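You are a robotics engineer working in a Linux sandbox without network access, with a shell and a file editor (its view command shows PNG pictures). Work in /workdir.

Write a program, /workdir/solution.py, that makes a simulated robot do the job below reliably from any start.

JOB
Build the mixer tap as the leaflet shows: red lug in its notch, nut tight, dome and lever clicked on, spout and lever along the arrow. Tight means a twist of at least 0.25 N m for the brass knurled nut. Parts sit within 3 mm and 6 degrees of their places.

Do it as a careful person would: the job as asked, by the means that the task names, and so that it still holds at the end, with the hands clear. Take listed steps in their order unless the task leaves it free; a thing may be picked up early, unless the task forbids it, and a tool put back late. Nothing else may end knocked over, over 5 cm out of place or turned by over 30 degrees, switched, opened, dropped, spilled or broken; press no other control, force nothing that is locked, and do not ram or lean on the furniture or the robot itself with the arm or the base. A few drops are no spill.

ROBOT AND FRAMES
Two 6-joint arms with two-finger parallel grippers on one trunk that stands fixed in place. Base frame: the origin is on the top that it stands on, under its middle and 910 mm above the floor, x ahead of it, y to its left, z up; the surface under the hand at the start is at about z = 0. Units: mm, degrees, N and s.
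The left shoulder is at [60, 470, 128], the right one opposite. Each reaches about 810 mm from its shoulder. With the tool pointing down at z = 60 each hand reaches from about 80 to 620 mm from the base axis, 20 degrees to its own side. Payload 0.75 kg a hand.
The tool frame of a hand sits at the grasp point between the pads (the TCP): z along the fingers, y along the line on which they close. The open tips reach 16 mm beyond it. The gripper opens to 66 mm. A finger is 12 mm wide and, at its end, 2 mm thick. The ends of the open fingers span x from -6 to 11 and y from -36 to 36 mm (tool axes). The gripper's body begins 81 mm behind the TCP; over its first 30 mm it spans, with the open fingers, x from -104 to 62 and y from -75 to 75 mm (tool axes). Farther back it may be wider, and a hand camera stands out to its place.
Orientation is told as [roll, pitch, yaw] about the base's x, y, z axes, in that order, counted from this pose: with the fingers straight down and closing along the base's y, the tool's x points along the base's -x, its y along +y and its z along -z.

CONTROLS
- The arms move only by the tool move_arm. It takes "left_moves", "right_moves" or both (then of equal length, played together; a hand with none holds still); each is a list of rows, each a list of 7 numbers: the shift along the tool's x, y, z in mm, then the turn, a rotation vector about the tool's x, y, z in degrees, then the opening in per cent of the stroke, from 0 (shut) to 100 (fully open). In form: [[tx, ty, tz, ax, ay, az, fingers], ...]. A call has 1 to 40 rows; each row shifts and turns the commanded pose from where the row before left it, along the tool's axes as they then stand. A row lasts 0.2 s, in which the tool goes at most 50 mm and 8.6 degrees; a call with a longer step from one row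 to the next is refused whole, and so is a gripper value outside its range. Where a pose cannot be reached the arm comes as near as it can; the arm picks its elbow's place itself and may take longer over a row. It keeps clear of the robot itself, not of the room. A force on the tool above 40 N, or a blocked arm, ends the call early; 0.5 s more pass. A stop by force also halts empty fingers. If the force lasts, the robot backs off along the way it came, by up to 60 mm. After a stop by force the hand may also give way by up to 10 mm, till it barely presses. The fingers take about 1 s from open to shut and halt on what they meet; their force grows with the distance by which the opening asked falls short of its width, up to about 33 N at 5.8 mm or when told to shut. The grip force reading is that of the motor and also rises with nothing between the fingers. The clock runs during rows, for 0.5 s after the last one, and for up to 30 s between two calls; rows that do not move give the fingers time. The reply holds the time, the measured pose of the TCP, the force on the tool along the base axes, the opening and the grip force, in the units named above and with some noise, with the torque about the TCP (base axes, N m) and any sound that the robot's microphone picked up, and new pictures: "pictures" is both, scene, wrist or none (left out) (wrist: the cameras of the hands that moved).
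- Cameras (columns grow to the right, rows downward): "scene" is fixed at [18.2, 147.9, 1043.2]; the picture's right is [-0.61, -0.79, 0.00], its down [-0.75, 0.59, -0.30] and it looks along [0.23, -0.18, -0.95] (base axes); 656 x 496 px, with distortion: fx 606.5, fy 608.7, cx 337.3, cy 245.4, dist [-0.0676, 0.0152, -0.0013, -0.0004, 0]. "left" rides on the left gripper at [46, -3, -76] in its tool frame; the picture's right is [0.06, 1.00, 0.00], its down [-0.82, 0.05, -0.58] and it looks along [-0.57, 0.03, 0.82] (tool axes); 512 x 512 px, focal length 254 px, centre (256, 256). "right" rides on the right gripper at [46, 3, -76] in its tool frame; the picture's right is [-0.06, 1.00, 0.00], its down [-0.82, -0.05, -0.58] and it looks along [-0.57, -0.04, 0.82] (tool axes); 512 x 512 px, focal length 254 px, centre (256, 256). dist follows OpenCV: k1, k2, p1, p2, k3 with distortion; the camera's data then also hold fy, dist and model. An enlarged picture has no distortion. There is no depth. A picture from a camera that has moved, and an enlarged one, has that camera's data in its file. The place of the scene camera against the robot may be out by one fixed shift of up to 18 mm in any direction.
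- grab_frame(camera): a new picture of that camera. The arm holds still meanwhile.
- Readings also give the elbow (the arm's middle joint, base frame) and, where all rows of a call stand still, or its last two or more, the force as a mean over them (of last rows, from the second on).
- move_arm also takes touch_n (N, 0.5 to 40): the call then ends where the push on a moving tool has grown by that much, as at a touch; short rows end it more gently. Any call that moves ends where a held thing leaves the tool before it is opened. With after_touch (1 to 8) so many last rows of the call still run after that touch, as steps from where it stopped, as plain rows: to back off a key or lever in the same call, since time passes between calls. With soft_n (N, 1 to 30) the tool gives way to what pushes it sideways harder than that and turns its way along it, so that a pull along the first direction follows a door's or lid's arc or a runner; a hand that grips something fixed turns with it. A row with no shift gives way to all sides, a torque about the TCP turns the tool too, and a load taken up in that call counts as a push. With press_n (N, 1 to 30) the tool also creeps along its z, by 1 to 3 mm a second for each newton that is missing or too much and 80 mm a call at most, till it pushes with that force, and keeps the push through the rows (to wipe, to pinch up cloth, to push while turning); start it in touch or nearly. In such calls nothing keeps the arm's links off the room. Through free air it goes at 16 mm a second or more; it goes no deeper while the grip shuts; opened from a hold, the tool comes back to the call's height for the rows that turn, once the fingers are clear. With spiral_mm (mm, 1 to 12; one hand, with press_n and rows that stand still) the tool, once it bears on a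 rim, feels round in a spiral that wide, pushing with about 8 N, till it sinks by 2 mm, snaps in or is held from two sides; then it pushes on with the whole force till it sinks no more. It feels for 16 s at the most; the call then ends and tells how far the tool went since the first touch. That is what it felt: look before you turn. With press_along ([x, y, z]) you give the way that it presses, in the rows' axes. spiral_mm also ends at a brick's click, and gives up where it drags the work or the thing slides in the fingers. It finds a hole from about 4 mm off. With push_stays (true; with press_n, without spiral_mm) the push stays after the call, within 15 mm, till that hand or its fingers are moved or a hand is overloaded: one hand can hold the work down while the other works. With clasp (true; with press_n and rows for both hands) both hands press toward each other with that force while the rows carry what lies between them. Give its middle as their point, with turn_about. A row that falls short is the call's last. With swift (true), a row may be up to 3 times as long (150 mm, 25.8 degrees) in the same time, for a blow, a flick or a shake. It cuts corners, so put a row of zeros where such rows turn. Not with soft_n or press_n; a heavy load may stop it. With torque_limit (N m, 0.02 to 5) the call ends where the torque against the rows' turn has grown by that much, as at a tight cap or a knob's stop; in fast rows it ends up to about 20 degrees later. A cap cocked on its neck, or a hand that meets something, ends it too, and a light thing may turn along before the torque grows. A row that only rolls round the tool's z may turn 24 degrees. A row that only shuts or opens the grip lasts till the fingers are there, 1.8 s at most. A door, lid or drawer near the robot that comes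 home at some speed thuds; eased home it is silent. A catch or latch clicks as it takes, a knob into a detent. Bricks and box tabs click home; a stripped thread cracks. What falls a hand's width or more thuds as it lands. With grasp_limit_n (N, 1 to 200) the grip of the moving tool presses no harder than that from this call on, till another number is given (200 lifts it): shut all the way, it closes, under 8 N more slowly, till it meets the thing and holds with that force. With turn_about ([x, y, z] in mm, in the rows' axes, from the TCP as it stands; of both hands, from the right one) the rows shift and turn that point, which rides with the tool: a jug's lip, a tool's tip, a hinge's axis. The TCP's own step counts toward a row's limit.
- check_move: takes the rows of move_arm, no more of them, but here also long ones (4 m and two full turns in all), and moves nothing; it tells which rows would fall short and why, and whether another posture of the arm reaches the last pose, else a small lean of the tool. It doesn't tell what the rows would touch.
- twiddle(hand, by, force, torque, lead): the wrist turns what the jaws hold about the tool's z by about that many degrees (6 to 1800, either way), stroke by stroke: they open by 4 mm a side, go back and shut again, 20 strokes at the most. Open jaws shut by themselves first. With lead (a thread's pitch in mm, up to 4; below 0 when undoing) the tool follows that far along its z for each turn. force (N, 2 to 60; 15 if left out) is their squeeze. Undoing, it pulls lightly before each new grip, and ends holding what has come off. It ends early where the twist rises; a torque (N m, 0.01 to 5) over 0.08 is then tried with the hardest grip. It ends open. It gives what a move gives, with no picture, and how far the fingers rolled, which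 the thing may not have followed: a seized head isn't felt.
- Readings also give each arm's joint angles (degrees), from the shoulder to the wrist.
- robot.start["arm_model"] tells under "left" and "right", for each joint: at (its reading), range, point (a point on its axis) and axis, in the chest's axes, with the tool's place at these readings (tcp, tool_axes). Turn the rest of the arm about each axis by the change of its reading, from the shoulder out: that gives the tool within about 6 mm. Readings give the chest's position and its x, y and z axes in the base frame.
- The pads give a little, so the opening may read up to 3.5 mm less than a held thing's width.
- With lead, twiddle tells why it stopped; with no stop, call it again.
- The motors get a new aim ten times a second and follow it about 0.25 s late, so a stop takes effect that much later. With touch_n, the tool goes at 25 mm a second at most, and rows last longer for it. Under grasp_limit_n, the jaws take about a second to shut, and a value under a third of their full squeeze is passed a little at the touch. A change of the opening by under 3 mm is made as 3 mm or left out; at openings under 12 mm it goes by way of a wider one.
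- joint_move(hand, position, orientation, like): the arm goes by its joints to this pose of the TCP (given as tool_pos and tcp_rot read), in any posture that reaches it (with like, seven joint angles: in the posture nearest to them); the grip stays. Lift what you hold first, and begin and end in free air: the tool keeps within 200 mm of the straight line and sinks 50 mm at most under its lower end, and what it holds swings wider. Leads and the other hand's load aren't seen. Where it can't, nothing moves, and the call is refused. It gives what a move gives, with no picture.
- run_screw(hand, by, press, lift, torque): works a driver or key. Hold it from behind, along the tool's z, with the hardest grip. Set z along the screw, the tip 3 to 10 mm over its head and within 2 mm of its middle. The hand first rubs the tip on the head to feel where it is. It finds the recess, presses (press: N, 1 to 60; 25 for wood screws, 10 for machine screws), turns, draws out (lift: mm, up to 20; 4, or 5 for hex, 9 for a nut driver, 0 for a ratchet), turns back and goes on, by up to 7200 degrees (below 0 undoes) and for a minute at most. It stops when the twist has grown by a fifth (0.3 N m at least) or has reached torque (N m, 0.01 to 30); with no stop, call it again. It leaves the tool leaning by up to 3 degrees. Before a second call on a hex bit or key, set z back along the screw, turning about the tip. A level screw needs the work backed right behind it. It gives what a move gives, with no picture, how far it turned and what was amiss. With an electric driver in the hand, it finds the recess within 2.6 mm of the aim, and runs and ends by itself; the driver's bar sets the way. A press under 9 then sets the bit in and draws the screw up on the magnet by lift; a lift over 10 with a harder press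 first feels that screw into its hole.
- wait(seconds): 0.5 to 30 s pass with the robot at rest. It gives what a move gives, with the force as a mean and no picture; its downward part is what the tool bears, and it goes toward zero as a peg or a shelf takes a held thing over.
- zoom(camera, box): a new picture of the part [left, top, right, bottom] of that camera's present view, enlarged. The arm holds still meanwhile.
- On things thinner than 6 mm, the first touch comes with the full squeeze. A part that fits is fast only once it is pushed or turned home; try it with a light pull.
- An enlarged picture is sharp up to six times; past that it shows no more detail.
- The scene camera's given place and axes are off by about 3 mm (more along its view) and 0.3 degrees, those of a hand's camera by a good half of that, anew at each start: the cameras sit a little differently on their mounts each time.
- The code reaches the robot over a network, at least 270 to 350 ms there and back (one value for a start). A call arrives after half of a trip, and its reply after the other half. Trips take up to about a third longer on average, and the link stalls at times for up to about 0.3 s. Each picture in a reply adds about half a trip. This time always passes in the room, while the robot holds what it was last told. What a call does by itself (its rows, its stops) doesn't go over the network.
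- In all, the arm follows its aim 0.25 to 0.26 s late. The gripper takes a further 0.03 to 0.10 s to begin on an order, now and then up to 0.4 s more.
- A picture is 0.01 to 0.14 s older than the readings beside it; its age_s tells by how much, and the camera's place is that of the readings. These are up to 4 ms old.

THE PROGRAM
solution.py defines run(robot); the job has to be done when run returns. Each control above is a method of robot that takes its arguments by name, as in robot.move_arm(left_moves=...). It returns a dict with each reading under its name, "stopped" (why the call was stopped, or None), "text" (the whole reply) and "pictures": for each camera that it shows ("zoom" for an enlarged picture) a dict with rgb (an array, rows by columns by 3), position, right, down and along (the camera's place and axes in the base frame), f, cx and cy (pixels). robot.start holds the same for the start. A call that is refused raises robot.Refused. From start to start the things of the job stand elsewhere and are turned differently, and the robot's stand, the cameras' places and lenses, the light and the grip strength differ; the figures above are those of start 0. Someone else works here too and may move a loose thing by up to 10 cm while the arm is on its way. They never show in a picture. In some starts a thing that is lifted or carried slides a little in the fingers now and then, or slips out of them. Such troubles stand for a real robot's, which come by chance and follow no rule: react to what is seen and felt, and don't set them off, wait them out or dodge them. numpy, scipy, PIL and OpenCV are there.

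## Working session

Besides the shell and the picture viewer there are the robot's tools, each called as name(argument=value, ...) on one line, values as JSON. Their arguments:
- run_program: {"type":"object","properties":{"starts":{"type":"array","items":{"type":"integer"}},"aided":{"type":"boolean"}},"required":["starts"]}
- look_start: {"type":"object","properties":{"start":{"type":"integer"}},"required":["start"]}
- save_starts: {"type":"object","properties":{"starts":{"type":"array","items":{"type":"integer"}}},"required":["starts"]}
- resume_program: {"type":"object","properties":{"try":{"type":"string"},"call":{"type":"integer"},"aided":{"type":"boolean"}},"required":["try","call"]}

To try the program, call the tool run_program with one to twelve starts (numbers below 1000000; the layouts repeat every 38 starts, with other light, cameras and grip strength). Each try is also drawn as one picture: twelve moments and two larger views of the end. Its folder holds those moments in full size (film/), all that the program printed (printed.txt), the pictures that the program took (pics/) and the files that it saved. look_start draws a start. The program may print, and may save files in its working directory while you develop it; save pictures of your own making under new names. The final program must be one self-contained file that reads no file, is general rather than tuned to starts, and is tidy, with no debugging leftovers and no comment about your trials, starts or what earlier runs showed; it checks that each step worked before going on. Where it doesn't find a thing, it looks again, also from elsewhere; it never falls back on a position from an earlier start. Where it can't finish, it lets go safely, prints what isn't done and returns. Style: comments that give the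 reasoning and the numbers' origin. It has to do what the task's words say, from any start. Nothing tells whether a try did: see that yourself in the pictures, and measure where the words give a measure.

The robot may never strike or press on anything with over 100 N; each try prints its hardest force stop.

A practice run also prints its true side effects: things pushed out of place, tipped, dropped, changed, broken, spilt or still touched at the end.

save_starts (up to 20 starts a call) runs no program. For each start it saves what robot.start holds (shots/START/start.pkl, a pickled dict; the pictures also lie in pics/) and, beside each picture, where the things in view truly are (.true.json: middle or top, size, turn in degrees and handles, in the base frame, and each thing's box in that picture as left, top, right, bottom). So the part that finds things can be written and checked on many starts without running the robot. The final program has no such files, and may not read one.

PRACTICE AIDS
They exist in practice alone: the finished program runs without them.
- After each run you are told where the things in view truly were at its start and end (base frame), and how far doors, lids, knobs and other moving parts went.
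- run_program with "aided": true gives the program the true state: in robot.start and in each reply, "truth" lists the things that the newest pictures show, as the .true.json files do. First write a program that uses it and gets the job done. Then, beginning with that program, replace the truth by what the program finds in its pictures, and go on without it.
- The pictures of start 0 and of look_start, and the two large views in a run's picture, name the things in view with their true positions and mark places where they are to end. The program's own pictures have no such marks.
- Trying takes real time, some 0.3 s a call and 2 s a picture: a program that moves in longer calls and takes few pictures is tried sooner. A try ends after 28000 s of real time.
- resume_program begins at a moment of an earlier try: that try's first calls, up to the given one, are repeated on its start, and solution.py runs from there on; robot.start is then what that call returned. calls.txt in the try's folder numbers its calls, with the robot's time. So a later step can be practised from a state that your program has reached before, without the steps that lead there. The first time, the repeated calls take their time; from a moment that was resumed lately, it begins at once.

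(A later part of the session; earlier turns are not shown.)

```bash
cd /workdir; cat src/j_bench.py; cat src/f_calib.py
```

```text
# ---------------------------------------------------------------------------------------------
# Getting about, and looking
# ---------------------------------------------------------------------------------------------
# Places on the left half of the top that a survey looks down on; each picture spans some
# 700 by 350 mm. The right hand takes their mirror images.
SURVEY = ((200, 390), (350, 300), (180, 190), (330, 90), (230, 0))
WIDER_SURVEY = ((250, 600), (450, 480), (450, 220), (270, 260), (60, 250), (380, 0), (120, 60))
FOUND = 0.28  # right fits find 35 to 75 per cent of the edges, wrong ones under 25
# Two thirds of the merit that a part has in close views: chrome mirrors its surroundings, and a
# plain round thing fits other round things in part.
RECOGNISED = {"spout": 0.22, "cartridge": 0.3, "nut": 0.42, "dome": 0.4, "lever": 0.35}


class Bench:
    """Moves the hands through the room, and keeps what is known of it up to date."""

    def __init__(self, robot):
        self.robot = robot
        self.hands = [Hand(robot, "left"), Hand(robot, "right")]
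        self.room = Room(self.hands)
        self.poses = self.room.poses
        self.seated = {}  # the parts on the tap, and their poses in the block's axes
        self.troubles = 0  # after each one, close looks are taken from other sides

    def travel(self, hand, q):
        path = None if q is None else self.room.route(hand, q)
        if path is None:
            raise Trouble(f"the {hand.name} arm finds no clear way")
        if path:
            hand.follow(path)

    def parked(self, hand):
        return np.abs(hand.joints - hand.park).max() < 10

    def park(self, hand):
        if not self.parked(hand):
            self.travel(hand, hand.park)

    def go(self, hand, pose):
        self.park(self.hands[hand is self.hands[0]])
        self.travel(hand, None if pose is None else hand.links.solve(pose))

    def viewpoint(self, hand, points, distance, azimuth, slant, solids=(), taken=None):
        """Cost and pose of the best view near the wished one. The solids should not hide the
        points, and the line of sight should be 35 degrees from that of a pose already taken."""
        reach = Reach(self.room, hand, margin=20)
        target = (points.min(0) + points.max(0)) / 2
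        best = np.inf, None
        for wish, turned, slanted, farther in sorted(
                ((turned / 40) ** 2 + ((slanted - slant) / 15) ** 2 + farther / 40, turned, slanted, farther)
                for turned in range(-160, 181, 20) for slanted in range(0, 57, 8) for farther in (0, 50, 110)):
            if wish > min(best[0], 30):
                break
            pose = aimed(hand, target, distance + farther, azimuth + turned, slanted)
            cost = wish + reach.cost([pose])
            if cost < best[0]:
                eye = carry(pose, hand.mount[:3, 3])
                cost += 12 * hidden_by(solids, points, eye).mean()
                if taken is not None:
                    cost += max(35 - angle_between(eye - target, carry(taken, hand.mount[:3, 3]) - target), 0) / 2
                best = min(best, (cost, pose), key=lambda found: found[0])
        return best

    def survey(self, hand, places):
        """Pictures from high above these places."""
        views = []
        for x, y in places:
            pose = self.viewpoint(hand, np.array([[x, y, 0.0]]), 390, -90 * hand.side, 0)[1]
            if pose is not None:
                self.go(hand, pose)
                views.append(hand.look())
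        return views

    def close_views(self, points, distance, but, slant=24):
        """Two enlarged pictures of the points, from either side of the arm that sees them best.
        but names the things that the points belong to."""
        def wishes(hand):
            outward = bearing(points.mean(0) - hand.links.shoulder) + (0, 0, 35, -35, 70, -70)[self.troubles % 6]
            solids = self.room.solids(but)
            first = self.viewpoint(hand, points, distance, outward - 45, slant, solids)
            return first, self.viewpoint(hand, points, distance, outward + 45, slant, solids, first[1])

        # A hand that is at work already spares the swap of arms.
        hand, spots = min(((hand, wishes(hand)) for hand in self.hands), key=lambda option: sum(
            min(cost, 60) for cost, _ in option[1]) + 5 * self.parked(option[0]))
        views = []
        for _, pose in spots:
            if pose is not None:
                self.go(hand, pose)
                views.append(hand.look(points, 14))
        return views

    # -- the block ------------------------------------------------------------------------------
    def set_block(self, pose):
        self.poses["block"] = pose
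        self.poses.update({name: pose @ seat for name, seat in self.seated.items()})

    def tap(self, but=None):
        """The shapes of the block and of what is on it, in its axes."""
        return SHAPES["block"] + [shape for name, seat in self.seated.items() if name != but
                                  for shape in placed(SHAPES[name], seat)]

    def spot_block(self, views):
        """Finds the block in a survey. Each picture is fitted by itself, which allows for an
        arm whose errors are not yet known. Gives whether it is there."""
        best = FOUND, None
        for pose in Ground(views, (-20, -420), (560, 420)).peaks("block", [BLOCK_TOP - 36.5], FIXTURES, 3):
            fits = [fit_shape(self.tap(), [view], pose, doubt(8, 4, inv(pose) @ view.pose), reach=16,
                              step=4, guesses=60, slack=0.6) for view in best_views(views, pose[:3, 3], 3)]
            score = sum(fit.score * fit.seen for fit in fits) / (sum(fit.seen for fit in fits) + 300)
            best = max(best, (score, pose), key=lambda found: found[0])
        log('spot block', best[0], best[1] is not None and untwist(best[1]))  #DBG
        if best[1] is not None:
            self.set_block(best[1])
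        return best[1] is not None

    def find_block(self, hand):
        """Surveys until the block is found. Gives the pictures."""
        other = self.hands[hand is self.hands[0]]
        views = []
        for hand, places in itertools.product((hand, other), (SURVEY, WIDER_SURVEY)):
            fresh = self.survey(hand, [(x, y * hand.side) for x, y in places])
            views += fresh
            if self.spot_block(fresh):
                return views
        raise Trouble("the block is not to be seen")

    def sight_block(self, hand):
        """Pictures of the block from four sides, each with the block's fit in it."""
        block = self.poses["block"]
        target = carry(block, [(30, 0, 20)])
        outward = bearing(target[0] - hand.links.shoulder)
        views = []
        for aside, slant in ((-60, 24), (0, 28), (70, 24), (140, 0)):
            self.go(hand, self.viewpoint(hand, target, 290, outward + aside, slant)[1])
            views.append(hand.look())
        seat_camera(hand, views)
        sightings = []
        for view in views:
            view.pose = hand.links.tool(view.q + hand.zero) @ hand.mount
            cov = doubt(10, 4, inv(block) @ view.pose)
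            fit = max((fit_shape(self.tap(), [view], start, cov, reach=reach, step=4, guesses=200)
                       for start, reach in ((block, 45), (block, 20), *((f.pose, 15) for _, f in sightings[-1:]))),
                      key=lambda fit: fit.score)
            fit = fit_shape(self.tap(), [view], fit.pose, cov, reach=3)
            log(' block', fit.score, untwist(inv(block) @ fit.pose))  #DBG
            if fit.score > 0.2:
                sightings.append((view, fit))
        return views, sightings

    def calibrate(self):
        """Finds the block, and by it each arm's errors. Gives all the pictures taken meanwhile."""
        views = [hand.view(self.robot.start["pictures"][hand.name]) for hand in self.hands]
        for hand in self.hands:
            self.park(hand)
        sightings = []
        for hand in self.hands:
            own = []
            for _ in range(3):
                views += self.find_block(hand)
                more, own = self.sight_block(hand)
                views += more
                if len(own) >= 3:
                    break
            sightings += own
        block, misses = zero_joints(self.hands, sightings, self.poses["block"])
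        block, misses = zero_joints(self.hands, [s for s, miss in zip(sightings, misses) if miss < 6], block)
        log('calibrated', untwist(block), misses, self.hands[0].zero, self.hands[1].zero)  #DBG
        self.set_block(block)
        for view in views:
            view.pose = view.hand.links.tool(view.q + view.hand.zero) @ view.hand.mount
        dump(views, block)  #DBG
        return views

    # -- loose things ---------------------------------------------------------------------------
    def map_room(self, views):
        """Notes where all loose things are. The plainest come first, so that their edges are not
        taken for those of the others. What isn't found now is searched for when it is needed."""
        facing = [fit for fit in Ground(views, (300, -450), (800, 450)).candidates("leaflet", [5], FIXTURES, 5)
                  if fit.pose[0, 0] > 0]
        if facing:
            pose = max(facing, key=lambda fit: fit.score).pose
            self.poses["leaflet's room"] = shift(*pose[:2, 3]) @ turn(Z, yaw(pose))
        low, high = (0, -540), (580, 540)
        for name in ("spout", "nut", "dome", "cartridge", "lever"):
            self.confirm(name, views, low, high, (0, BOARD_TOP))
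        if "spout" in self.poses and tilt(self.poses["spout"]) < 15:
            self.poses["post"] = self.poses["spout"] @ shift(NOZZLE)  # it bears the nozzle
        else:
            posts = self.candidates("post", views, low, high, [BOARD_TOP], 8)
            log('post', [(round(f.merit, 2), f.pose[:3, 3].round()) for f in posts[:3]])  #DBG
            if posts and posts[0].merit > 0.25:
                self.poses["post"] = posts[0].pose

    def candidates(self, name, views, low, high, floors, count=3):
        """Likely fits between two corners, with the leaflet and the parts already known masked."""
        known = [shape for other in (*GRIPS, "leaflet's room") if other != name and other in self.poses
                 for shape in placed(SHAPES[other], self.poses[other])]
        ground = Ground([view.without(known) for view in views], low, high)
        return ground.candidates(name, floors, self.room.solids([name, "post"]), count)

    def confirm(self, name, views, low, high, floors, strict=1.0):
        """Looks closely at the likeliest places between two corners until the part is recognised.
        Gives whether it was."""
        fits = self.candidates(name, views, low, high, floors)
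        for _ in range(4):
            if not fits:
                break
            place = middle_of(name, fits[0].pose)
            near = [np.linalg.norm(middle_of(name, fit.pose) - place) < 45 for fit in fits]
            if self.inspect(name, [fit.pose for fit in itertools.compress(fits, near)][:3], strict):
                return True
            fits = [fit for fit, done in zip(fits, near) if not done]
        return False

    def inspect(self, name, poses, strict=1.0):
        """Looks closely where the part may lie, and notes its pose if it does. Gives whether."""
        self.poses[name] = poses[0]
        points = np.vstack([carry(pose, SKINS[name]) for pose in poses])
        views = self.close_views(points, 280 if name == "spout" else 215, [name])
        fit = recognise(name, views, poses, self.room.solids([name, "post"]))
        log('inspect', name, fit.merit, fit.score, round(fit.seen), 'mid', middle_of(name, fit.pose).round(), 'tilt', round(tilt(fit.pose)), 'yaw', round(yaw(fit.pose)))  #DBG
        [keep('insp ' + name, view, [(name, fit.pose)]) for view in views]  #DBG
        self.poses[name] = fit.pose
        if fit.merit < strict * RECOGNISED[name]:
            del self.poses[name]
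        return name in self.poses

    def search(self, name, near):
        """Finds a part that has been moved or has fallen: round a place first, then all over."""
        self.poses.pop(name, None)
        floors = (0, BOARD_TOP, BLOCK_TOP)
        if near is not None:
            hand = min(self.hands, key=lambda hand: np.linalg.norm(near - hand.links.shoulder))
            views = self.survey(hand, [(near + 100 * heading(a))[:2] for a in range(0, 360, 72)])
            if self.confirm(name, views, near[:2] - 230, near[:2] + 230, floors):
                return
        views = []
        for places, strict in ((SURVEY, 1.0), (WIDER_SURVEY, 0.75)):
            self.troubles += 1
            for hand in sorted(self.hands, key=self.parked):
                views += self.survey(hand, [(x, y * hand.side) for x, y in places])
            if self.confirm(name, views, (-80, -700), (640, 700), floors, strict):
                return
        raise Lost(f"the {name} is nowhere to be seen")
# ---------------------------------------------------------------------------------------------
# Calibration
# ---------------------------------------------------------------------------------------------
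def doubt(mm, degrees, about=np.eye(4)):
    """Covariance of a shape's shift and turn, from deviations in and about the axes of a frame
    that is given in the shape's own."""
    both = np.zeros((6, 6))
    both[:3, :3] = both[3:, 3:] = about[:3, :3]
    both[:3, 3:] = np.radians(np.cross(about[:3, 3], about[:3, :3].T).T)
    return both @ np.diag(np.r_[np.ones(3) * mm, np.ones(3) * degrees] ** 2) @ both.T


def seat_camera(hand, views):
    """The camera sits up to 3 mm off its nominal place; the open fingers in its pictures tell where."""
    bare = [copy.copy(view) for view in views]
    for view in bare:
        view.pose, view.free = hand.nominal, np.ones_like(view.free)
    fit = fit_shape(finger_edges(STROKE), bare, np.eye(4), doubt((1.6, 1.2, 1.8), 0.15), reach=4.5)
    log(hand.name, 'seat', untwist(fit.pose), round(fit.score, 2))  #DBG
    hand.mount = inv(fit.pose) @ hand.nominal


def zero_joints(hands, sightings, block):
    """Find the joints' zero errors and the block's pose from sightings: pairs of a view and the
    block's fit in it. Gives that pose and each sighting's miss, in standard deviations."""
    # The errors are large at the wrist only; the block may tip by 3 degrees over the board's edge.
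    spread = np.r_[[50, 50, 4, 2.5, 2.5, 20], np.tile([0.7, 0.5, 0.5, 3, 3, 3], 2)]
    seen = [(view, inv(view.pose) @ fit.pose,
             np.linalg.inv(np.linalg.cholesky(fit.cov + doubt((0.4, 0.4, 0.5), (0.25, 0.25, 0.15)))))
            for view, fit in sightings]

    def misses(p):
        back, zeros = inv(block @ twist(p[:6])), dict(zip(hands, p[6:].reshape(2, 6)))
        return np.concatenate([p / spread] + [
            whiten @ untwist(back @ view.hand.links.tool(view.q + zeros[view.hand]) @ view.hand.mount @ pose)
            for view, pose, whiten in seen])

    p = least_squares(misses, np.zeros(len(spread)), loss="soft_l1", f_scale=2.0).x
    for hand, zero in zip(hands, p[6:].reshape(2, 6)):
        hand.zero = zero
    return block @ twist(p[:6]), np.sqrt((misses(p)[len(p):].reshape(-1, 6) ** 2).mean(1))


def aimed(hand, target, distance, azimuth, slant, row=120):
    """Tool pose from which the camera sees the target in this row of its picture. The line of
    sight is slant degrees off straight down; the fingers lie toward the azimuth."""
    sight = turn(Z, azimuth) @ turn(Y, -slant)
    camera = sight @ turn(Y, -np.degrees(np.arctan((256 - row) / 254))) @ frame_zx((0, 0, 0), -Z, Y)
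    camera[:3, 3] = target + distance * sight[:3, 2]
    return camera @ inv(hand.mount)
```

```bash
cd /workdir; cat src/h_grasp.py src/e_parts.py src/g_room.py
```

```text
# ---------------------------------------------------------------------------------------------
# Choosing a grasp
# ---------------------------------------------------------------------------------------------
PADS = np.array([1.5, 0, 6])  # the middle of the pads, in the tool's axes: 10 mm behind the tips
# Width between the pads, and the height of their middle on the part: so high that the fingertips
# stay clear of the spout's tube, the body's rim and the dome; and where it is only moved about.
GRIPS = {"spout": (54.4, 54, 54), "cartridge": (35.2, 40, 28), "nut": (48.7, 15, 14),
         "dome": (55.2, 32, 24), "lever": (45, 14, 7)}
# The pads let a part swing about the line on which they close from about 0.15 N m on. The spout
# (3 N) is therefore held in line with its tube, or by the tube at its centre of gravity.
BALANCE = 60.0  # mm along the tube

Grasp = namedtuple("Grasp", "cost tool width opening")  # tool: its pose in the part's axes
Way = namedtuple("Way", "cost poses")  # poses of a part, from hovering to set down


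def across(height, azimuth, lean):
    """Tool across a part's axis, leaning about the line on which the fingers close. With a lean
    below 0 the fingers point toward the azimuth, away from the camera."""
    return shift(z=height) @ turn(Z, azimuth) @ turn(Y, lean) @ DOWN @ shift(*-PADS)


def serves(name, azimuth, lean):
    """Whether the fingers keep off the spout's tube and the lever's blade."""
    off_x = abs(wrap(2 * azimuth)) / 2  # at 90 they close along the part's x
    return {"spout": off_x == 90 and abs(lean) < 40, "lever": off_x <= 45}.get(name, True)


def azimuths(name, pose):
    """Of a round part that lies at this pose, some grasps close exactly level."""
    level = 45 < tilt(pose) < 135 and name not in ("spout", "lever")
    return bearing(pose[2, :2]) * level + np.arange(0, 360, 15)


def grasps(name, pose=np.eye(4)):
    """The grasps across a part's axis that serve on the tap, the most upright ones first."""
    width, height, _ = GRIPS[name]
    return [Grasp((lean / 22) ** 2, across(height, azimuth, lean), width, min(STROKE, width + 22))
            for lean in (0, -8, 10, -16, 20, -25, 32, -35, 45, -45, 55, -55, 65, -65, 78, -78, 90, -90)
            for azimuth in azimuths(name, pose) if serves(name, azimuth, lean)]


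def loose_grasps(name, pose):
    """The grasps with which a part is only moved about: from any side, and for tight corners also
    with a narrow opening, by the cartridge's stem, or by two flat faces."""
    width, _, height = GRIPS[name]
    holds = [(0, height, width, min(STROKE, width + 22)), (4, height, width, width + 9)]
    holds += [(5, 58, 10.5, 24)] * (name == "cartridge")
    found = [Grasp(cost, across(z, azimuth, lean), wide, opening) for cost, z, wide, opening in holds
             for lean in range(-165, 181, 15) for azimuth in azimuths(name, pose) if serves(name, azimuth, lean)]
    # The cost, the middle between the faces, the pads' distance from there, and the width.
    faces = {"nut": [(3, shift(z=14), 20, 28)], "dome": [(3, shift(z=27), 22, 54.5)],
             "lever": [(0, BLADE @ shift(out), 2, 5.2) for out in (28, 45)]}.get(name, [])
    for (cost, middle, off, wide), azimuth, side in itertools.product(faces, azimuths(name, pose), (Y, -Y)):
        if name != "lever" or abs(wrap(2 * azimuth)) >= 120:
            tool = middle @ turn(Z, azimuth) @ frame_zx((-off, 0, 0), X, side) @ shift(*-PADS)
            found.append(Grasp(cost, tool, wide, np.clip(wide + 11, 44, STROKE)))
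    return found


def tube_grasps():
    """The spout from its side, where the pads' width takes the ring's push. The camera faces the
    ring, and sees it the better the more the fingers point toward it."""
    found = []
    for roll, lean in itertools.product((50, 60, 70, 80, 90, 105), (-30, -20, -10, 0, 12)):
        for side in (1, -1):
            tool = (TUBE @ shift(z=BALANCE) @ turn(Z, side * roll) @ frame_zx((0, 0, 0), X, Z)
                    @ turn(Y, lean) @ shift(*-PADS) @ shift(z=-2))
            found.append(Grasp(2 + ((lean + 25) / 20) ** 2 + ((roll - 70) / 25) ** 2, tool, 19.4, 34))
    return found


def swivel_grasps():
    """The spout from above, by its tube; the farther out, the finer it can be set."""
    return [Grasp((lean / 22) ** 2 + (150 - out) / 60, shift(*carry(TUBE, out * Z)) @ across(0, azimuth, lean), 19.4, 42)
            for out in (140, 110, 80, 50) for lean in (0, -12, -25, 15) for azimuth in (0, 180)]


class Reach:
    """Costs of tool poses for one hand, by posture and by how tight the room is there."""

    def __init__(self, room, hand, skip=(), floor=BOARD_TOP, at_tap=False, margin=0.0):
        self.hand, self.clearance, self.margin = hand, room.gauge(hand, skip, floor, at_tap), margin
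        self.known = {}

    def cost(self, poses, gap=STROKE):
        """The highest cost among poses that follow one another; endless if a joint has to jump."""
        worst, last = 0.0, None
        for pose in poses:
            key = (gap, *np.round(pose[:3].ravel() + 1e-4, 2))
                self.known[key] = self._cost(pose, gap)
            cost, q = self.known[key]
            if cost == np.inf or last is not None and np.abs(q - last).max() > 50:
                return np.inf
            worst, last = max(worst, cost), q
        return worst

    def _cost(self, pose, gap):
        q = self.hand.links.solve(pose)
        cost = strain(self.hand.links, q)
        if any(np.linalg.norm(untwist(inv(barred) @ pose) * [1, 1, 1, 2, 2, 1]) < 30 for barred in self.hand.barred):
            cost = np.inf
        if cost < np.inf:
            room = self.clearance(arm_balls(self.hand, q, gap)) - self.margin
            fingers, rest = room[:2 * len(FINGER)].min(), room[2 * len(FINGER):].min()
            cost += np.inf if fingers < 1 or rest < 4 else (
                3 * max(1 - fingers / 8, 0) ** 2 + 4 * max(1 - rest / 30, 0) ** 2)
        return cost, q


def floor_under(name, pose):
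    """Height of the board or the top under the place where the part is taken, 2 mm generous."""
    points = carry(pose, skin_of(SHAPES[name][:1]) if name == "cartridge" else SKINS[name])
    place = carry(pose @ TUBE, BALANCE * Z) if name == "spout" else carry(pose, GRIPS[name][1] * Z)
    return np.clip(points[np.linalg.norm((points - place)[:, :2], axis=1) < 45, 2].min(), -12, BOARD_TOP) + 2


def slant_cost(tool):
    """A hand that slants far comes near the top with its body."""
    return (angle_between(tool[:3, 2], -Z) / 35) ** 2 if tool[2, 2] < -0.4 else np.inf


def choose_grasp(room, name, ways, aside):
    """The least cost, and the (hand, grasp, way) with which the part can be taken where it is
    and brought along one of the ways: onto the tap, or aside."""
    pose, best = room.poses[name], (np.inf, None)
    floor = floor_under(name, pose)
    options = (loose_grasps if aside else grasps)(name, pose) + (tube_grasps() if name == "spout" else [])
    on_tap = np.hypot(*(inv(room.poses["block"]) @ pose)[:2, 3]) < 25
    for hand in room.hands:
        here, there = Reach(room, hand, [name], floor, on_tap), Reach(room, hand, [name], at_tap=not aside)
        for grasp in options:
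            tool = pose @ grasp.tool
            cost = grasp.cost + (slant_cost(tool) if aside else 0)
            if cost < best[0] and tool[2, 2] < -0.4:
                cost += here.cost([tool @ shift(z=-45), tool, shift(z=30) @ tool], grasp.opening)
                for way in ways:
                    total = cost + way.cost
                    if aside and total < best[0]:
                        total += slant_cost(way.poses[-1] @ grasp.tool)
                    if total < best[0]:
                        total += there.cost((at @ grasp.tool for at in way.poses), grasp.opening if aside else STROKE)
                        best = min(best, (total, (hand, grasp, way)), key=lambda found: found[0])
    log('choose', name, 'aside' * aside, best[0], best[1] and (best[1][0].name, best[1][1].width, 'lean', round(angle_between(best[1][1].tool[:3, 2], -Z)), 'way', round(best[1][2].cost, 1)))  #DBG
    return best


def choose_stroke(room, name, options, low, degrees):
    """The (hand, grasp, arc) with which a part on the tap is best taken, brought down to the pose
    low and turned there toward so many degrees; or None. A unit of cost weighs as 12 degrees."""
    best = -np.inf, None
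    for hand in room.hands:
        reach = Reach(room, hand, [name], at_tap=True)
        for grasp in options:
            tool = room.poses[name] @ grasp.tool
            cost = reach.cost([tool @ shift(z=-45), tool, low @ grasp.tool], grasp.opening)
            arc = 0.0
            while cost < np.inf:
                if abs(arc) >= min(abs(degrees), 15):
                    merit = abs(arc) + 60 * (arc == degrees) - 12 * (grasp.cost + cost)
                    best = max(best, (merit, (hand, grasp, arc)), key=lambda found: found[0])
                if arc == degrees:
                    break
                before, arc = arc, arc + np.clip(degrees - arc, -15, 15)
                arc = degrees if abs(arc - degrees) < 1e-6 else arc
                cost = max(cost, reach.cost((low @ turn(Z, a) @ grasp.tool for a in (before, arc)), grasp.opening))
    log('stroke', name, round(degrees), best[0], best[1] and (best[1][0].name, 'lean', angle_between(best[1][1].tool[:3, 2], -Z).round(), 'arc', round(best[1][2])))  #DBG
    return best[1]
# ---------------------------------------------------------------------------------------------
# The parts, as measured in enlarged pictures from several sides. Each has its origin in the
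# middle of its underside and its z along the tap's axis; arrow, spout and blade point along x.
# ---------------------------------------------------------------------------------------------
def dot(x, y, z, radius):
    return Wire([(x, y, z) + radius * heading(a) for a in range(0, 361, 45)], 2.0, face=Z)


ARROW = [(x, y - 45.4, 0) for x, y in ((115.5, -3.8), (145, -3.8), (145, -13.7), (165.5, 0),
                                       (145, 13.7), (145, 3.8), (115.5, 3.8), (115.5, -3.8))]
TUBE = shift(26, 0, 28.3) @ turn(Y, 90 - 24.9)  # the spout's tube runs along this z
BLADE = shift(22, 0, 22.2) @ turn(Y, -12.1) @ shift(z=-2.6)  # the lever's blade runs along this x
NOZZLE = 185.3  # from the ring's axis
SHEET = turn(Y, 28)  # the leaflet leans back
SHAPES = {
    # The block's origin is on its top, under the brass body; the notch looks along -y.
    "block": [Box((-60, -80, -36.5), (180, 80, 0)), Wire(ARROW, 1.5, face=Z),
              Lathe([(29, 0, .5), (29, 7.2, .7), (27.5, 8.6, .5), (22, 8.61, .5)]),
              Lathe([(22, 8.6, 0), (22, 16.6, .8), (22, 52.8, .8), (22, 64, .3), (21, 65, .5),
                     (21, 92.2, .7), (20.2, 93, .3)],
                    [(0, 8.6, 0), (0, 64.2, 0), (19, 64.21, .5), (19, 93, 1)])],
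    "spout": [Lathe([(27.2, 0, 1), (27.2, 54, 1)], [(22.7, 0, 1.2), (22.7, 54, 1.2)], outline=.7),
              Lathe([(9.7, 0, 0), (9.7, 162, 0)], at=TUBE, outline=.7),
              Lathe([(11.4, 69.5, .8), (11.4, 77.2, .4), (12.7, 79.2, .4), (12.7, 112.7, .8),
                     (9.6, 115.7, .8)], at=shift(NOZZLE), outline=.7)],
    # Barrel with its blue foot, collar, square stem, red lug and the red stripe over it.
    "cartridge": [Lathe([(17.6, 0, .7), (17.6, 12, 1.5), (17.6, 39, .3), (16.6, 40, .3)]),
                  Lathe([(12.1, 40, .6), (12.1, 47.2, .3), (11.3, 48, .3)]),
                  Box((-4.5, -4.5, 48), (4.5, 4.5, 65.2), 1.2),
                  Box((-3.5, -21, 21.5), (3.5, -17, 27.8), 1.5),
                  Box((-2, -17.9, 27.8), (2, -12, 40.3), 1.5)],
    "nut": [Lathe([(24.2, 0, 1), (24.35, 27.4, .6), (23.75, 28, 1)],
                  [(21.9, 0, 1), (21.9, 24.5, 0), (13.45, 24.51, .6), (13.45, 27.5, .7),
                   (13.95, 28, 1)], outline=.7)],
    "dome": [Lathe([(27.6, 0, .7), (27.5, 44, 0), (27.3, 46.2, 0), (23.5, 52.6, 0), (16.01, 54.5, 0)],
                   [(25.3, 0, 1), (25.3, 41.5, 0), (16, 49.5, .6), (16, 54.5, 1.5)], outline=.7)],
    "lever": [Lathe([(22.5, 0, .7), (22.5, 20.9, 1), (19.5, 24, .6)], outline=.4),
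              Box((0, -9, -2.6), (76.4, 9, 2.6), at=BLADE),
              dot(8, 5, 24, 2.35), dot(8, -5, 24, 2.35)],
    # The leaflet with its printed grid. It may be found a column off, so the room that is kept
    # for it, with that under its fold, is 110 mm wider on either side.
    "leaflet": [Box((0, -210, 0), (3, 210, 300), at=SHEET)]
    + [Wire(carry(SHEET, [(0, y, 8), (0, y, 272)])) for y in range(-200, 201, 100)]
    + [Wire(carry(SHEET, [(0, -200, z), (0, 200, z)])) for z in (8, 140, 272)],
    "leaflet's room": [Box((-5, -320, 0), (3, 320, 300), at=SHEET), Box((45, -320, 0), (190, 320, 90))],
    "post": [Box((-20, -20, 0), (20, 20, 68))],  # of the spout's rest
}
SKINS = {name: skin_of(shapes) for name, shapes in SHAPES.items()}
BLOCK_TOP = 66.0


# ---------------------------------------------------------------------------------------------
# Keeping clear: the hand and arm as balls, the room as solids
# ---------------------------------------------------------------------------------------------
# Rows of x, y, z, radius in the tool's axes; a finger's y counts from its pad.
FINGER = np.array([(x, y, z, r) for xs, y, z, r in (
    ((-1, 4, 8), 1.5, 14.5, 1.5), ((-3, 3, 8), 3, 7, 3), ((-3, 7), 5, -3, 5), ((-6, 7), 8, -16, 8),
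    ((-10, 7), 14, -33, 12), ((-14, 6), 20, -55, 16)) for x in xs])
GRIPPER = np.array([(x, y, -99, 20) for x in (-25, 8, 42) for y in (-57, -20, 20, 57)]
                   + [(46, 0, -80, 16), (-55, 0, -103, 22), (-84, 0, -105, 26), (-90, 0, -130, 26)]
                   + [(0, 0, z, 45) for z in (-135, -170, -200)])
# The trunk with its foot, and the arms' bases, as wide as the robot itself keeps its arms off them.
FIXTURES = [Lathe([(54, 0, 0), (54, 55, 0)]), Lathe([(25, 0, 0), (25, 900, 0)])] + [
    Lathe([(radius, 0, 0), (radius, top, 0)], at=shift(60, y))
    for y in (470, -470) for radius, top in ((110, 70), (75, 170))]
BOARD_TOP = 9.0


def arm_balls(hand, q, gap):
    elbow, wrist, tool = hand.links.joints(q)
    finger = FINGER + [0, gap / 2, 0, 0]
    balls = np.vstack([finger, finger * [1, -1, 1, 1], GRIPPER])
    balls[:, :3] = carry(tool, balls[:, :3])
    return np.vstack([balls, np.column_stack([np.linspace(elbow, wrist, 6), np.full(6, 42)])])


def load_balls(name, pose):
    return np.column_stack([carry(pose, SKINS[name]), np.zeros(len(SKINS[name]))])


class Room:
    """Where things are, as far as is known, and how freely an arm moves among them."""

    def __init__(self, hands):
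        self.hands = hands
        self.poses = {}

    def solids(self, but=()):
        return FIXTURES + [shape for name, pose in self.poses.items() if name not in but
                           for shape in placed(SHAPES[name], pose) if not isinstance(shape, Wire)]

    def gauge(self, hand, skip=(), floor=BOARD_TOP, at_tap=False):
        """A function that gives the clearance of each ball from all but the skipped things, and
        with at_tap, but for what stands on the tap's axis. Only one arm works at a time; the other
        one is parked."""
        other = self.hands[hand is self.hands[0]]
        beside = arm_balls(other, other.park, STROKE)[2 * len(FINGER) - 2:]
        shapes = self.solids([*skip, hand.load])
        if at_tap:
            shapes = [shape for shape in shapes if np.linalg.norm(
                carry(inv(self.poses["block"]), skin_of([shape]))[:, :2], axis=1).max() > 40]
        solids = [(shape, inv(shape.at)) for shape in shapes]

        def clearance(balls):
            points = balls[..., :3]
            apart = (cdist(points.reshape(-1, 3), beside[:, :3]) - beside[:, 3]).min(1) - 15
            return np.min([points[..., 2] - floor, apart.reshape(points.shape[:-1])] + [
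                shape.distance(carry(back, points)) for shape, back in solids], 0) - balls[..., 3]

        return clearance

    def route(self, hand, goal):
        """Joint angles of a way to the posture. Where the even swing is not clear by 25 mm (less
        near its ends, if they are tighter), it leads over postures with the arm raised."""
        clearance = self.gauge(hand)

        def free(path):
            balls = [arm_balls(hand, q, max(hand.gap, hand.opening)) for q in path]
            if hand.load:
                balls = [np.vstack([own, load_balls(hand.load, hand.links.tool(q) @ hand.hold)])
                         for own, q in zip(balls, path)]
            room = clearance(np.array(balls))
            return (room - np.minimum(np.minimum(room[0], room[-1]) - 2, 25)).min()

        def raised(q, by):
            return np.clip(q + [0, -by, 0, 0, by * np.cos(np.radians(q[3])) / 2, 0],
                           hand.links.limits[0] + 5, hand.links.limits[1] - 5)

        best = -np.inf, None
        for first, last in sorted(itertools.product((0, 6, 14, 25, 40), repeat=2), key=sum):
            stops = [hand.joints, raised(hand.joints, first), raised(goal, last), goal]
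            path = stops[:1]
            for stop in stops[1:]:
                if np.abs(stop - path[-1]).max() > 0.01:
                    path += swing(hand.links, path[-1], stop)
            best = max(best, (free(path), path[1:]), key=lambda found: found[0])
            if best[0] >= 0:
                break
        return best[1] if best[0] > -14 else None


def strain(links, q):
    """Cost of a posture: endless near a joint's limit, near full stretch, or with the wrist so
    straight that its two rolls line up."""
    if q is None:
        return np.inf
    spare = np.array([links.margin(q) - 3, q[2] - links.crank - 14, q[4] - 18])
    if spare.min() < 0:
        return np.inf
    return np.maximum(1 - spare / [15, 22, 20], 0) ** 2 @ [2, 4, 2] + (q[3] / 90) ** 2 + (q[5] / 200) ** 2
```

```bash
cd /workdir; cat src/a_geo.py src/b_shape.py src/c_fit.py
```

```text
import copy
import itertools
import re
from collections import namedtuple

import cv2
import numpy as np
from scipy.optimize import least_squares
from scipy.spatial.distance import cdist
from scipy.spatial.transform import Rotation

# ---------------------------------------------------------------------------------------------
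# Poses: 4 x 4 matrices, millimetres and degrees
# ---------------------------------------------------------------------------------------------
X, Y, Z = np.eye(3)


def unit(v):
    v = np.asarray(v, float)
    return v / np.maximum(np.linalg.norm(v, axis=-1, keepdims=True), 1e-12)


def frame(origin=(0, 0, 0), axes=None):
    pose = np.eye(4)
    pose[:3, 3] = origin
    if axes is not None:
        pose[:3, :3] = axes
    return pose


def shift(x=0.0, y=0.0, z=0.0):
    return frame((x, y, z))


def turn(axis, degrees=1.0):
    """Turn about an axis through the origin; the axis's length scales the angle."""
    return frame(axes=Rotation.from_rotvec(np.multiply(axis, degrees), degrees=True).as_matrix())


def inv(pose):
    return frame(-pose[:3, :3].T @ pose[:3, 3], pose[:3, :3].T)


def carry(pose, points):
    return np.asarray(points, float) @ pose[:3, :3].T + pose[:3, 3]


def rotvec(pose):
    return Rotation.from_matrix(pose[:3, :3]).as_rotvec(degrees=True)


def twist(six):
    """Pose of a shift (first three numbers) and a rotation vector (last three)."""
    return frame(six[:3]) @ turn(six[3:])


def untwist(pose):
    return np.r_[pose[:3, 3], rotvec(pose)]


def wrap(degrees):
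    return (degrees + 180.0) % 360.0 - 180.0


def bearing(v):
    return np.degrees(np.arctan2(v[1], v[0]))


def heading(degrees):
    return np.array([np.cos(np.radians(degrees)), np.sin(np.radians(degrees)), 0.0])


def angle_between(a, b):
    return np.degrees(np.arccos(np.clip(unit(a) @ unit(b), -1, 1)))


def frame_zx(origin, z, x):
    """Frame with this z axis whose x axis comes as near to the given one as it can."""
    z = unit(z)
    y = unit(np.cross(z, x))
    return frame(origin, np.column_stack([np.cross(y, z), y, z]))


def tilt(pose):
    return angle_between(pose[:3, 2], Z)


def yaw(pose):
    return bearing(pose[:3, 0])


# ---------------------------------------------------------------------------------------------
# Shapes: they tell which edges a camera sees, and which lines of sight they block
# ---------------------------------------------------------------------------------------------
SKIN = 0.3  # solids are thinned by this much, so that they do not hide their own edges


def _span(start, along, low, high):
    """Stretch of t in which start + t * along lies between low and high."""
    along = np.where(np.abs(along) < 1e-9, 1e-9, along)
    a, b = (low - start) / along, (high - start) / along
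    return np.minimum(a, b), np.maximum(a, b)


def _span_round(start, along, radius):
    """Stretch of t in which the line lies within the radius of the z axis."""
    a = np.maximum((along[:, :2] ** 2).sum(1), 1e-12)
    b = (start[:, :2] * along[:, :2]).sum(1)
    disc = b * b - a * ((start[:, :2] ** 2).sum(1) - radius ** 2)
    root = np.sqrt(np.maximum(disc, 0))
    return np.where(disc > 0, (-b - root) / a, 9.0), np.where(disc > 0, (-b + root) / a, -9.0)


def _outside(excess):
    """Signed distance to a solid, from how far a point lies beyond each pair of its faces."""
    return np.linalg.norm(np.maximum(excess, 0), axis=-1) + np.minimum(excess.max(-1), 0)


def _line(a, b, step):
    n = max(1, int(round(np.linalg.norm(b - a) / step)))
    return a + np.outer((np.arange(n) + 0.5) / n, b - a), np.tile(unit(b - a), (n, 1))


class Lathe:
    """Body of revolution about z. The outer and inner walls are rows of (radius, z, weight)
    from the foot up; the weight tells how surely the crease at that place shows in a picture."""

    def __init__(self, outer, inner=(), at=None, outline=1.0):
        self.at = np.eye(4) if at is None else at
        self.outline = outline
        outer, inner = np.array(outer, float), np.array(inner, float).reshape(-1, 3)
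        if not len(inner):
            inner = np.array([(0, outer[0, 1], 0), (0, outer[-1, 1], 0)])
        self.walls = len(outer) - 1
        self.loop = np.vstack([outer, inner[::-1]])
        run = np.roll(self.loop[:, :2], -1, 0) - self.loop[:, :2]
        self.normals = unit(np.column_stack([run[:, 1], -run[:, 0]]))
        levels = np.unique(self.loop[:, 1])
        self.rings = []
        for low, high in zip(levels, levels[1:]):
            ends = [low + 1e-3, high - 1e-3]
            self.rings.append((low + SKIN, high - SKIN,
                               np.interp(ends, inner[:, 1], inner[:, 0], 0, 0).max(),
                               np.interp(ends, outer[:, 1], outer[:, 0]).min()))

    def edges(self, eye, step):
        for i, (r, z, weight) in enumerate(self.loop):
            if r == 0:
                continue
            n = max(12, int(2 * np.pi * r / step))
            phi = (np.arange(n) + 0.5) * 2 * np.pi / n
            out = np.column_stack([np.cos(phi), np.sin(phi), np.zeros(n)])
            points = r * out + z * Z
            before, after = (((nr * out + nz * Z) * (eye - points)).sum(1) > 0
                             for nr, nz in self.normals[[i - 1, i]])
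            weights = np.where(before & after, weight,
                               np.where(before | after, max(weight, self.outline / 2), 0))
            yield points, np.cross(Z, out), weights
            nr, nz = self.normals[i]
            if i < self.walls and nr > 0.1:
                graze = (nr * r + nz * (z - eye[2])) / (nr * max(np.hypot(*eye[:2]), 1e-6))
                r2, z2 = self.loop[i + 1, :2]
                if abs(graze) < 1 and abs(z2 - z) > step / 2:
                    for sign in (1, -1):
                        side = heading(bearing(eye) + sign * np.degrees(np.arccos(graze)))
                        points, tangents = _line(r * side + z * Z, r2 * side + z2 * Z, step)
                        yield points, tangents, np.full(len(points), self.outline)

    def hides(self, points, eye):
        along = eye - points
        hidden = np.zeros(len(points), bool)
        for low, high, bore, radius in self.rings:
            if high > low:
                a, b = _span(points[:, 2], along[:, 2], low, high)
                c, d = _span_round(points, along, radius - SKIN)
                a, b = np.maximum(np.maximum(a, c), 0), np.minimum(np.minimum(b, d), 1)
                c, d = _span_round(points, along, bore + SKIN if bore else 0)
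                hidden |= (a < b) & ((a < c) | (b > d))
        return hidden

    def distance(self, points):
        low, high = self.loop[:, 1].min(), self.loop[:, 1].max()
        return _outside(np.stack([np.hypot(points[..., 0], points[..., 1]) - self.loop[:, 0].max(),
                                  np.abs(points[..., 2] - (low + high) / 2) - (high - low) / 2], -1))

    def skin(self):
        radii, levels = self.loop[:self.walls + 1, :2].T
        return [np.interp(z, levels, radii) * heading(a) + z * Z for a in range(0, 360, 45)
                for z in np.linspace(levels[0], levels[-1], 2 + int(np.ptp(levels) / 35))]


class Box:
    """Box between two corners."""

    def __init__(self, low, high, weight=1.0, at=None):
        self.at = np.eye(4) if at is None else at
        self.corners, self.weight = np.array([low, high], float), weight

    def edges(self, eye, step):
        facing = np.array([eye < self.corners[0], eye > self.corners[1]])
        for k in range(3):
            i, j = (k + 1) % 3, (k + 2) % 3
            for si, sj in ((0, 0), (0, 1), (1, 0), (1, 1)):
                if facing[si, i] or facing[sj, j]:
                    ends = self.corners.copy()
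                    ends[:, i], ends[:, j] = self.corners[si, i], self.corners[sj, j]
                    points, tangents = _line(*ends, step)
                    crease = facing[si, i] and facing[sj, j]
                    yield points, tangents, np.full(len(points), self.weight * (1 - 0.3 * crease))

    def hides(self, points, eye):
        a, b = _span(points, eye - points, self.corners[0] + SKIN, self.corners[1] - SKIN)
        return np.maximum(a.max(1), 0) < np.minimum(b.min(1), 1)

    def distance(self, points):
        return _outside(np.abs(points - self.corners.mean(0)) - np.ptp(self.corners, axis=0) / 2)

    def skin(self):
        return list(itertools.product(*self.corners.T))


class Wire:
    """A chain of edges that hides nothing. With a face, it is a mark seen from that side only."""

    def __init__(self, corners, weight=1.0, face=None):
        self.at = np.eye(4)
        self.corners, self.weight, self.face = np.array(corners, float), weight, face

    def edges(self, eye, step):
        if self.face is None or (eye - self.corners[0]) @ self.face > 0:
            for a, b in zip(self.corners, self.corners[1:]):
                points, tangents = _line(a, b, step)
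                yield points, tangents, np.full(len(points), self.weight)

    def hides(self, points, eye):
        return np.zeros(len(points), bool)

    def distance(self, points):
        return np.full(points.shape[:-1], np.inf)

    def skin(self):
        return list(self.corners[:1])


def placed(shapes, pose):
    """The same shapes, set at this pose."""
    shapes = [copy.copy(shape) for shape in shapes]
    for shape in shapes:
        shape.at = pose @ shape.at
    return shapes


def skin_of(shapes):
    """Some points all over the surface."""
    return np.vstack([carry(shape.at, shape.skin()) for shape in shapes])


def clear_of(shapes, points):
    """Each point's distance from the nearest of the shapes; below 0 inside."""
    return np.min([shape.distance(carry(inv(shape.at), points)) for shape in shapes], 0)


def hidden_by(shapes, points, eye):
    hidden = np.zeros(len(points), bool)
    for shape in shapes:
        back = inv(shape.at)
        hidden |= shape.hides(carry(back, points), carry(back, eye))
    return hidden


def seen_edges(shapes, eye, step):
    """Points on the edges that are seen from the eye, with their tangents, their weights and the
    numbers of their shapes."""
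    found = [(carry(shape.at, p), t @ shape.at[:3, :3].T, w, np.full(len(w), k))
             for k, shape in enumerate(shapes) for p, t, w in shape.edges(carry(inv(shape.at), eye), step)]
    points, tangents, weights, owners = (np.concatenate(part) for part in zip(*found))
    keep = weights > 0
    keep[keep] = ~hidden_by(shapes, points[keep], eye)
    return points[keep], tangents[keep], weights[keep], owners[keep]


# ---------------------------------------------------------------------------------------------
# Pictures, and fitting a shape's edges to them
# ---------------------------------------------------------------------------------------------
def sample(image, pixels):
    """Image values at pixel coordinates; a pixel's middle is half a unit from its corner."""
    at = (pixels - 0.5).astype(np.float32)
    return cv2.remap(image, at[..., 0], at[..., 1], cv2.INTER_LINEAR,
                     borderMode=cv2.BORDER_REPLICATE)


class View:
    """A pinhole picture. pose is the camera's (x right, y down, z ahead); free marks the pixels
    that the fingers do not cover."""

    def __init__(self, picture, pose=None):
        self.rgb, self.f = picture["rgb"], float(picture["f"])
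        self.centre = np.array([picture["cx"], picture["cy"]], float)
        self.size = np.array(self.rgb.shape[1::-1])
        self.pose = pose if pose is not None else frame_zx(
            picture["position"], picture["along"], picture["right"])
        self.free = np.ones(self.rgb.shape[:2], np.uint8)
        self.slopes = {}

    def project(self, points):
        local = carry(inv(self.pose), points)
        return self.centre + self.f * local[..., :2] / np.maximum(local[..., 2:], 1.0)

    def rays(self, pixels):
        flat = (np.asarray(pixels, float) - self.centre) / self.f
        return np.concatenate([flat, np.ones_like(flat[..., :1])], -1) @ self.pose[:3, :3].T

    def on_level(self, pixels, z):
        rays = self.rays(pixels)
        return self.pose[:3, 3] + rays * (z - self.pose[2, 3]) / np.minimum(rays[..., 2:], -1e-3)

    def shows(self, pixels):
        at = np.clip(pixels, 0, self.size - 1).astype(int)
        inside = ((pixels > 2) & (pixels < self.size - 2)).all(-1)
        return inside & (self.free[at[..., 1], at[..., 0]] > 0)

    def without(self, shapes):
        """The same picture with these placed shapes masked, 4 mm generous."""
        view = copy.copy(self)
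        view.free = self.free.copy()
        for shape in shapes:
            points = (skin_of([shape])[:, None] + 4 * np.vstack([np.eye(3), -np.eye(3)])).reshape(-1, 3)
            if carry(inv(self.pose), points)[:, 2].min() > 20:
                cv2.fillConvexPoly(view.free, cv2.convexHull(self.project(points).astype(np.int32)), 0)
        return view

    def slope(self, blur):
        """Gradients of the logarithm of each colour: alike in light and in shadow. The 25 grey
        levels added keep the grain of dark places small. They are kept in thousandths."""
        if blur not in self.slopes:
            smooth = cv2.GaussianBlur(np.log(self.rgb.astype(np.float32) + 25), (0, 0), blur)
            self.slopes[blur] = [np.round(cv2.Sobel(smooth, -1, k, 1 - k, scale=2500 * blur / 8)).astype(np.int16)
                                 for k in (1, 0)]
        return self.slopes[blur]

    def edge_evidence(self, pixels, normals, blur):
        """0 to 1: how clearly an edge runs across these normals. The steps in the wood's grain
        are about 0.02 to 0.05 in the logarithm, those at a part's rim mostly over 0.15."""
        gx, gy = (sample(g, pixels) / np.float32(1000) for g in self.slope(blur))
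        nx, ny = normals[..., :1], normals[..., 1:]
        across, along = (np.sqrt((g ** 2).mean(-1)) for g in (gx * nx + gy * ny, gx * ny - gy * nx))
        step = np.maximum(across - 1.5 * along, 0)
        return step, step ** 2 / (step ** 2 + 0.09 ** 2)


class Fit:
    """A fitted pose; the share of the edges in view that was found (score; weakest is that of the
    shape that fits worst); their length (seen, mm) and their share of all edges that face the
    cameras (shown); and the covariance of a shift and turn in the shapes' own axes."""

    def __init__(self, pose, score=0.0, weakest=0.0, seen=0.0, shown=0.0, cov=None):
        self.pose, self.score, self.weakest, self.seen = pose, score, weakest, seen
        self.cov = np.eye(6) * 1e4 if cov is None else cov
        # For ranking: a blade laid along some straight edge lacks its hub, a scrap in view says little.
        self.merit = np.sqrt(score * weakest * shown)


def _search_lines(shapes, pose, view, reach, step, others):
    """Edges that lie within reach (mm) to either side of the shape's edges. Gives their offsets
    (mm) and strengths, each line's weight, how a twist of the pose moves it, the size of a
    pixel there and the number of its shape; and the weight of all lines, in view or not."""
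    camera = inv(pose) @ view.pose
    eye = camera[:3, 3]
    points, tangents, weights, owners = seen_edges(shapes, eye, step)
    there = carry(pose, points)
    pixels = view.project(there)
    keep = view.shows(pixels) & ((points - eye) @ camera[:3, 2] > 20)
    keep &= ~hidden_by(others, there, view.pose[:3, 3])
    if keep.sum() < 4:
        return None
    across = np.cross(unit(points - eye), tangents)
    weights = weights * np.linalg.norm(across, axis=1)
    points, pixels, across = points[keep], pixels[keep], unit(across[keep])
    in_picture = across @ camera[:3, :2]
    scale = view.f / ((points - eye) @ camera[:3, 2]) / np.linalg.norm(in_picture, axis=1)
    normals = unit(in_picture)
    wide = max(reach * np.median(scale), 2.5)
    blur = 0.9 if wide < 14 else 1.6 if wide < 40 else 2.8
    gap = blur * 0.7
    offsets = np.arange(-np.ceil(wide / gap) - 1, np.ceil(wide / gap) + 2) * gap
    spots = pixels[:, None] + offsets[:, None] * normals[:, None]
    size, evidence = view.edge_evidence(spots, normals[:, None], blur)
    left, mid, right = size[:, :-2], size[:, 1:-1], size[:, 2:]
    strength = evidence[:, 1:-1] * ((mid > left) & (mid >= right) & view.shows(spots[:, 1:-1]))
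    peak = offsets[1:-1] + gap * np.clip(
        (right - left) / np.maximum(2 * (2 * mid - left - right), 1e-6), -0.5, 0.5)
    best = np.argsort(-strength, 1)[:, :5]
    moves = np.hstack([across, np.radians(np.cross(points, across))])
    return (np.take_along_axis(peak, best, 1) / scale[:, None],
            np.take_along_axis(strength, best, 1), weights[keep], moves, 1 / scale, owners[keep], weights)


def fit_shape(shapes, views, start, cov, reach=6.0, step=2.0, others=(), guesses=24, slack=0.12):
    """Fit the pose of the shapes to the views, from a start that is up to reach (mm) off.

    cov is the doubt in the start, as a covariance of a shift and turn in the shapes' axes.
    others are placed shapes that may stand in the way; slack (mm) is how far views may disagree.
    Each search line keeps several edges; many guesses settle among them, the best one goes on."""
    firm = np.linalg.inv(cov)
    random = np.random.default_rng(0)
    pose, result = start, Fit(start)
    reaches = [reach]
    while reaches[-1] > max(1.0, 4 * slack):
        reaches.append(reaches[-1] / 2.2)
    for reach in reaches + reaches[-1:]:
        lines = [_search_lines(shapes, pose, view, reach, step, others) for view in views]
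        lines = [found for found in lines if found is not None]
        if not lines:
            return Fit(pose)
        offset, strength, weight, moves, pixel, owner, whole = (np.concatenate(part) for part in zip(*lines))
        shown = weight.sum() / whole.sum() * len(lines) / len(views)
        # Errors are shared along an edge, so about 12 mm of it count as one measurement.
        weight = weight * step / 12.0
        pull = untwist(inv(pose) @ start)
        loose = firm + (moves.T * weight) @ moves / weight.sum() * 6 / (reach * 0.6) ** 2
        trials = random.multivariate_normal(np.zeros(6), np.linalg.inv(loose),
                                            guesses if reach > 1.0 else 1)
        trials[0] = 0
        for blur in np.geomspace(reach / 3, reach / 8, 6):
            sigma = np.hypot(np.hypot(blur, slack), 0.45 * pixel)
            miss = offset - (trials @ moves.T)[..., None]
            like = strength * np.exp(-0.5 * (miss / sigma[:, None]) ** 2)
            total = like.sum(-1)
            trust = weight / sigma ** 2 / (total + 0.3)
            normal = (moves.T * (trust * total)[:, None]) @ moves + firm
            push = (trust * (like * miss).sum(-1)) @ moves + (pull - trials) @ firm
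            merit = (np.log(np.minimum(total, 1) + 0.3) @ weight
                     - 0.5 * (((trials - pull) @ firm) * (trials - pull)).sum(1))
            trials = trials + np.linalg.solve(normal, push[..., None])[..., 0]
        best = np.argmax(merit)
        pose = pose @ twist(trials[best])
        found, lengths = (12.0 * np.bincount(owner, w) for w in (like[best].max(-1) * weight, weight))
        score = found.sum() / lengths.sum()
        weakest = np.min(found / np.maximum(lengths, 1), where=lengths > 80, initial=score)
        result = Fit(pose, score, weakest, lengths.sum(), shown, np.linalg.inv(normal[best]))
        result.parts=[(round(float(a/max(b,1)),2),int(b)) for a,b in zip(found,lengths)]  #DBG
    return result
```

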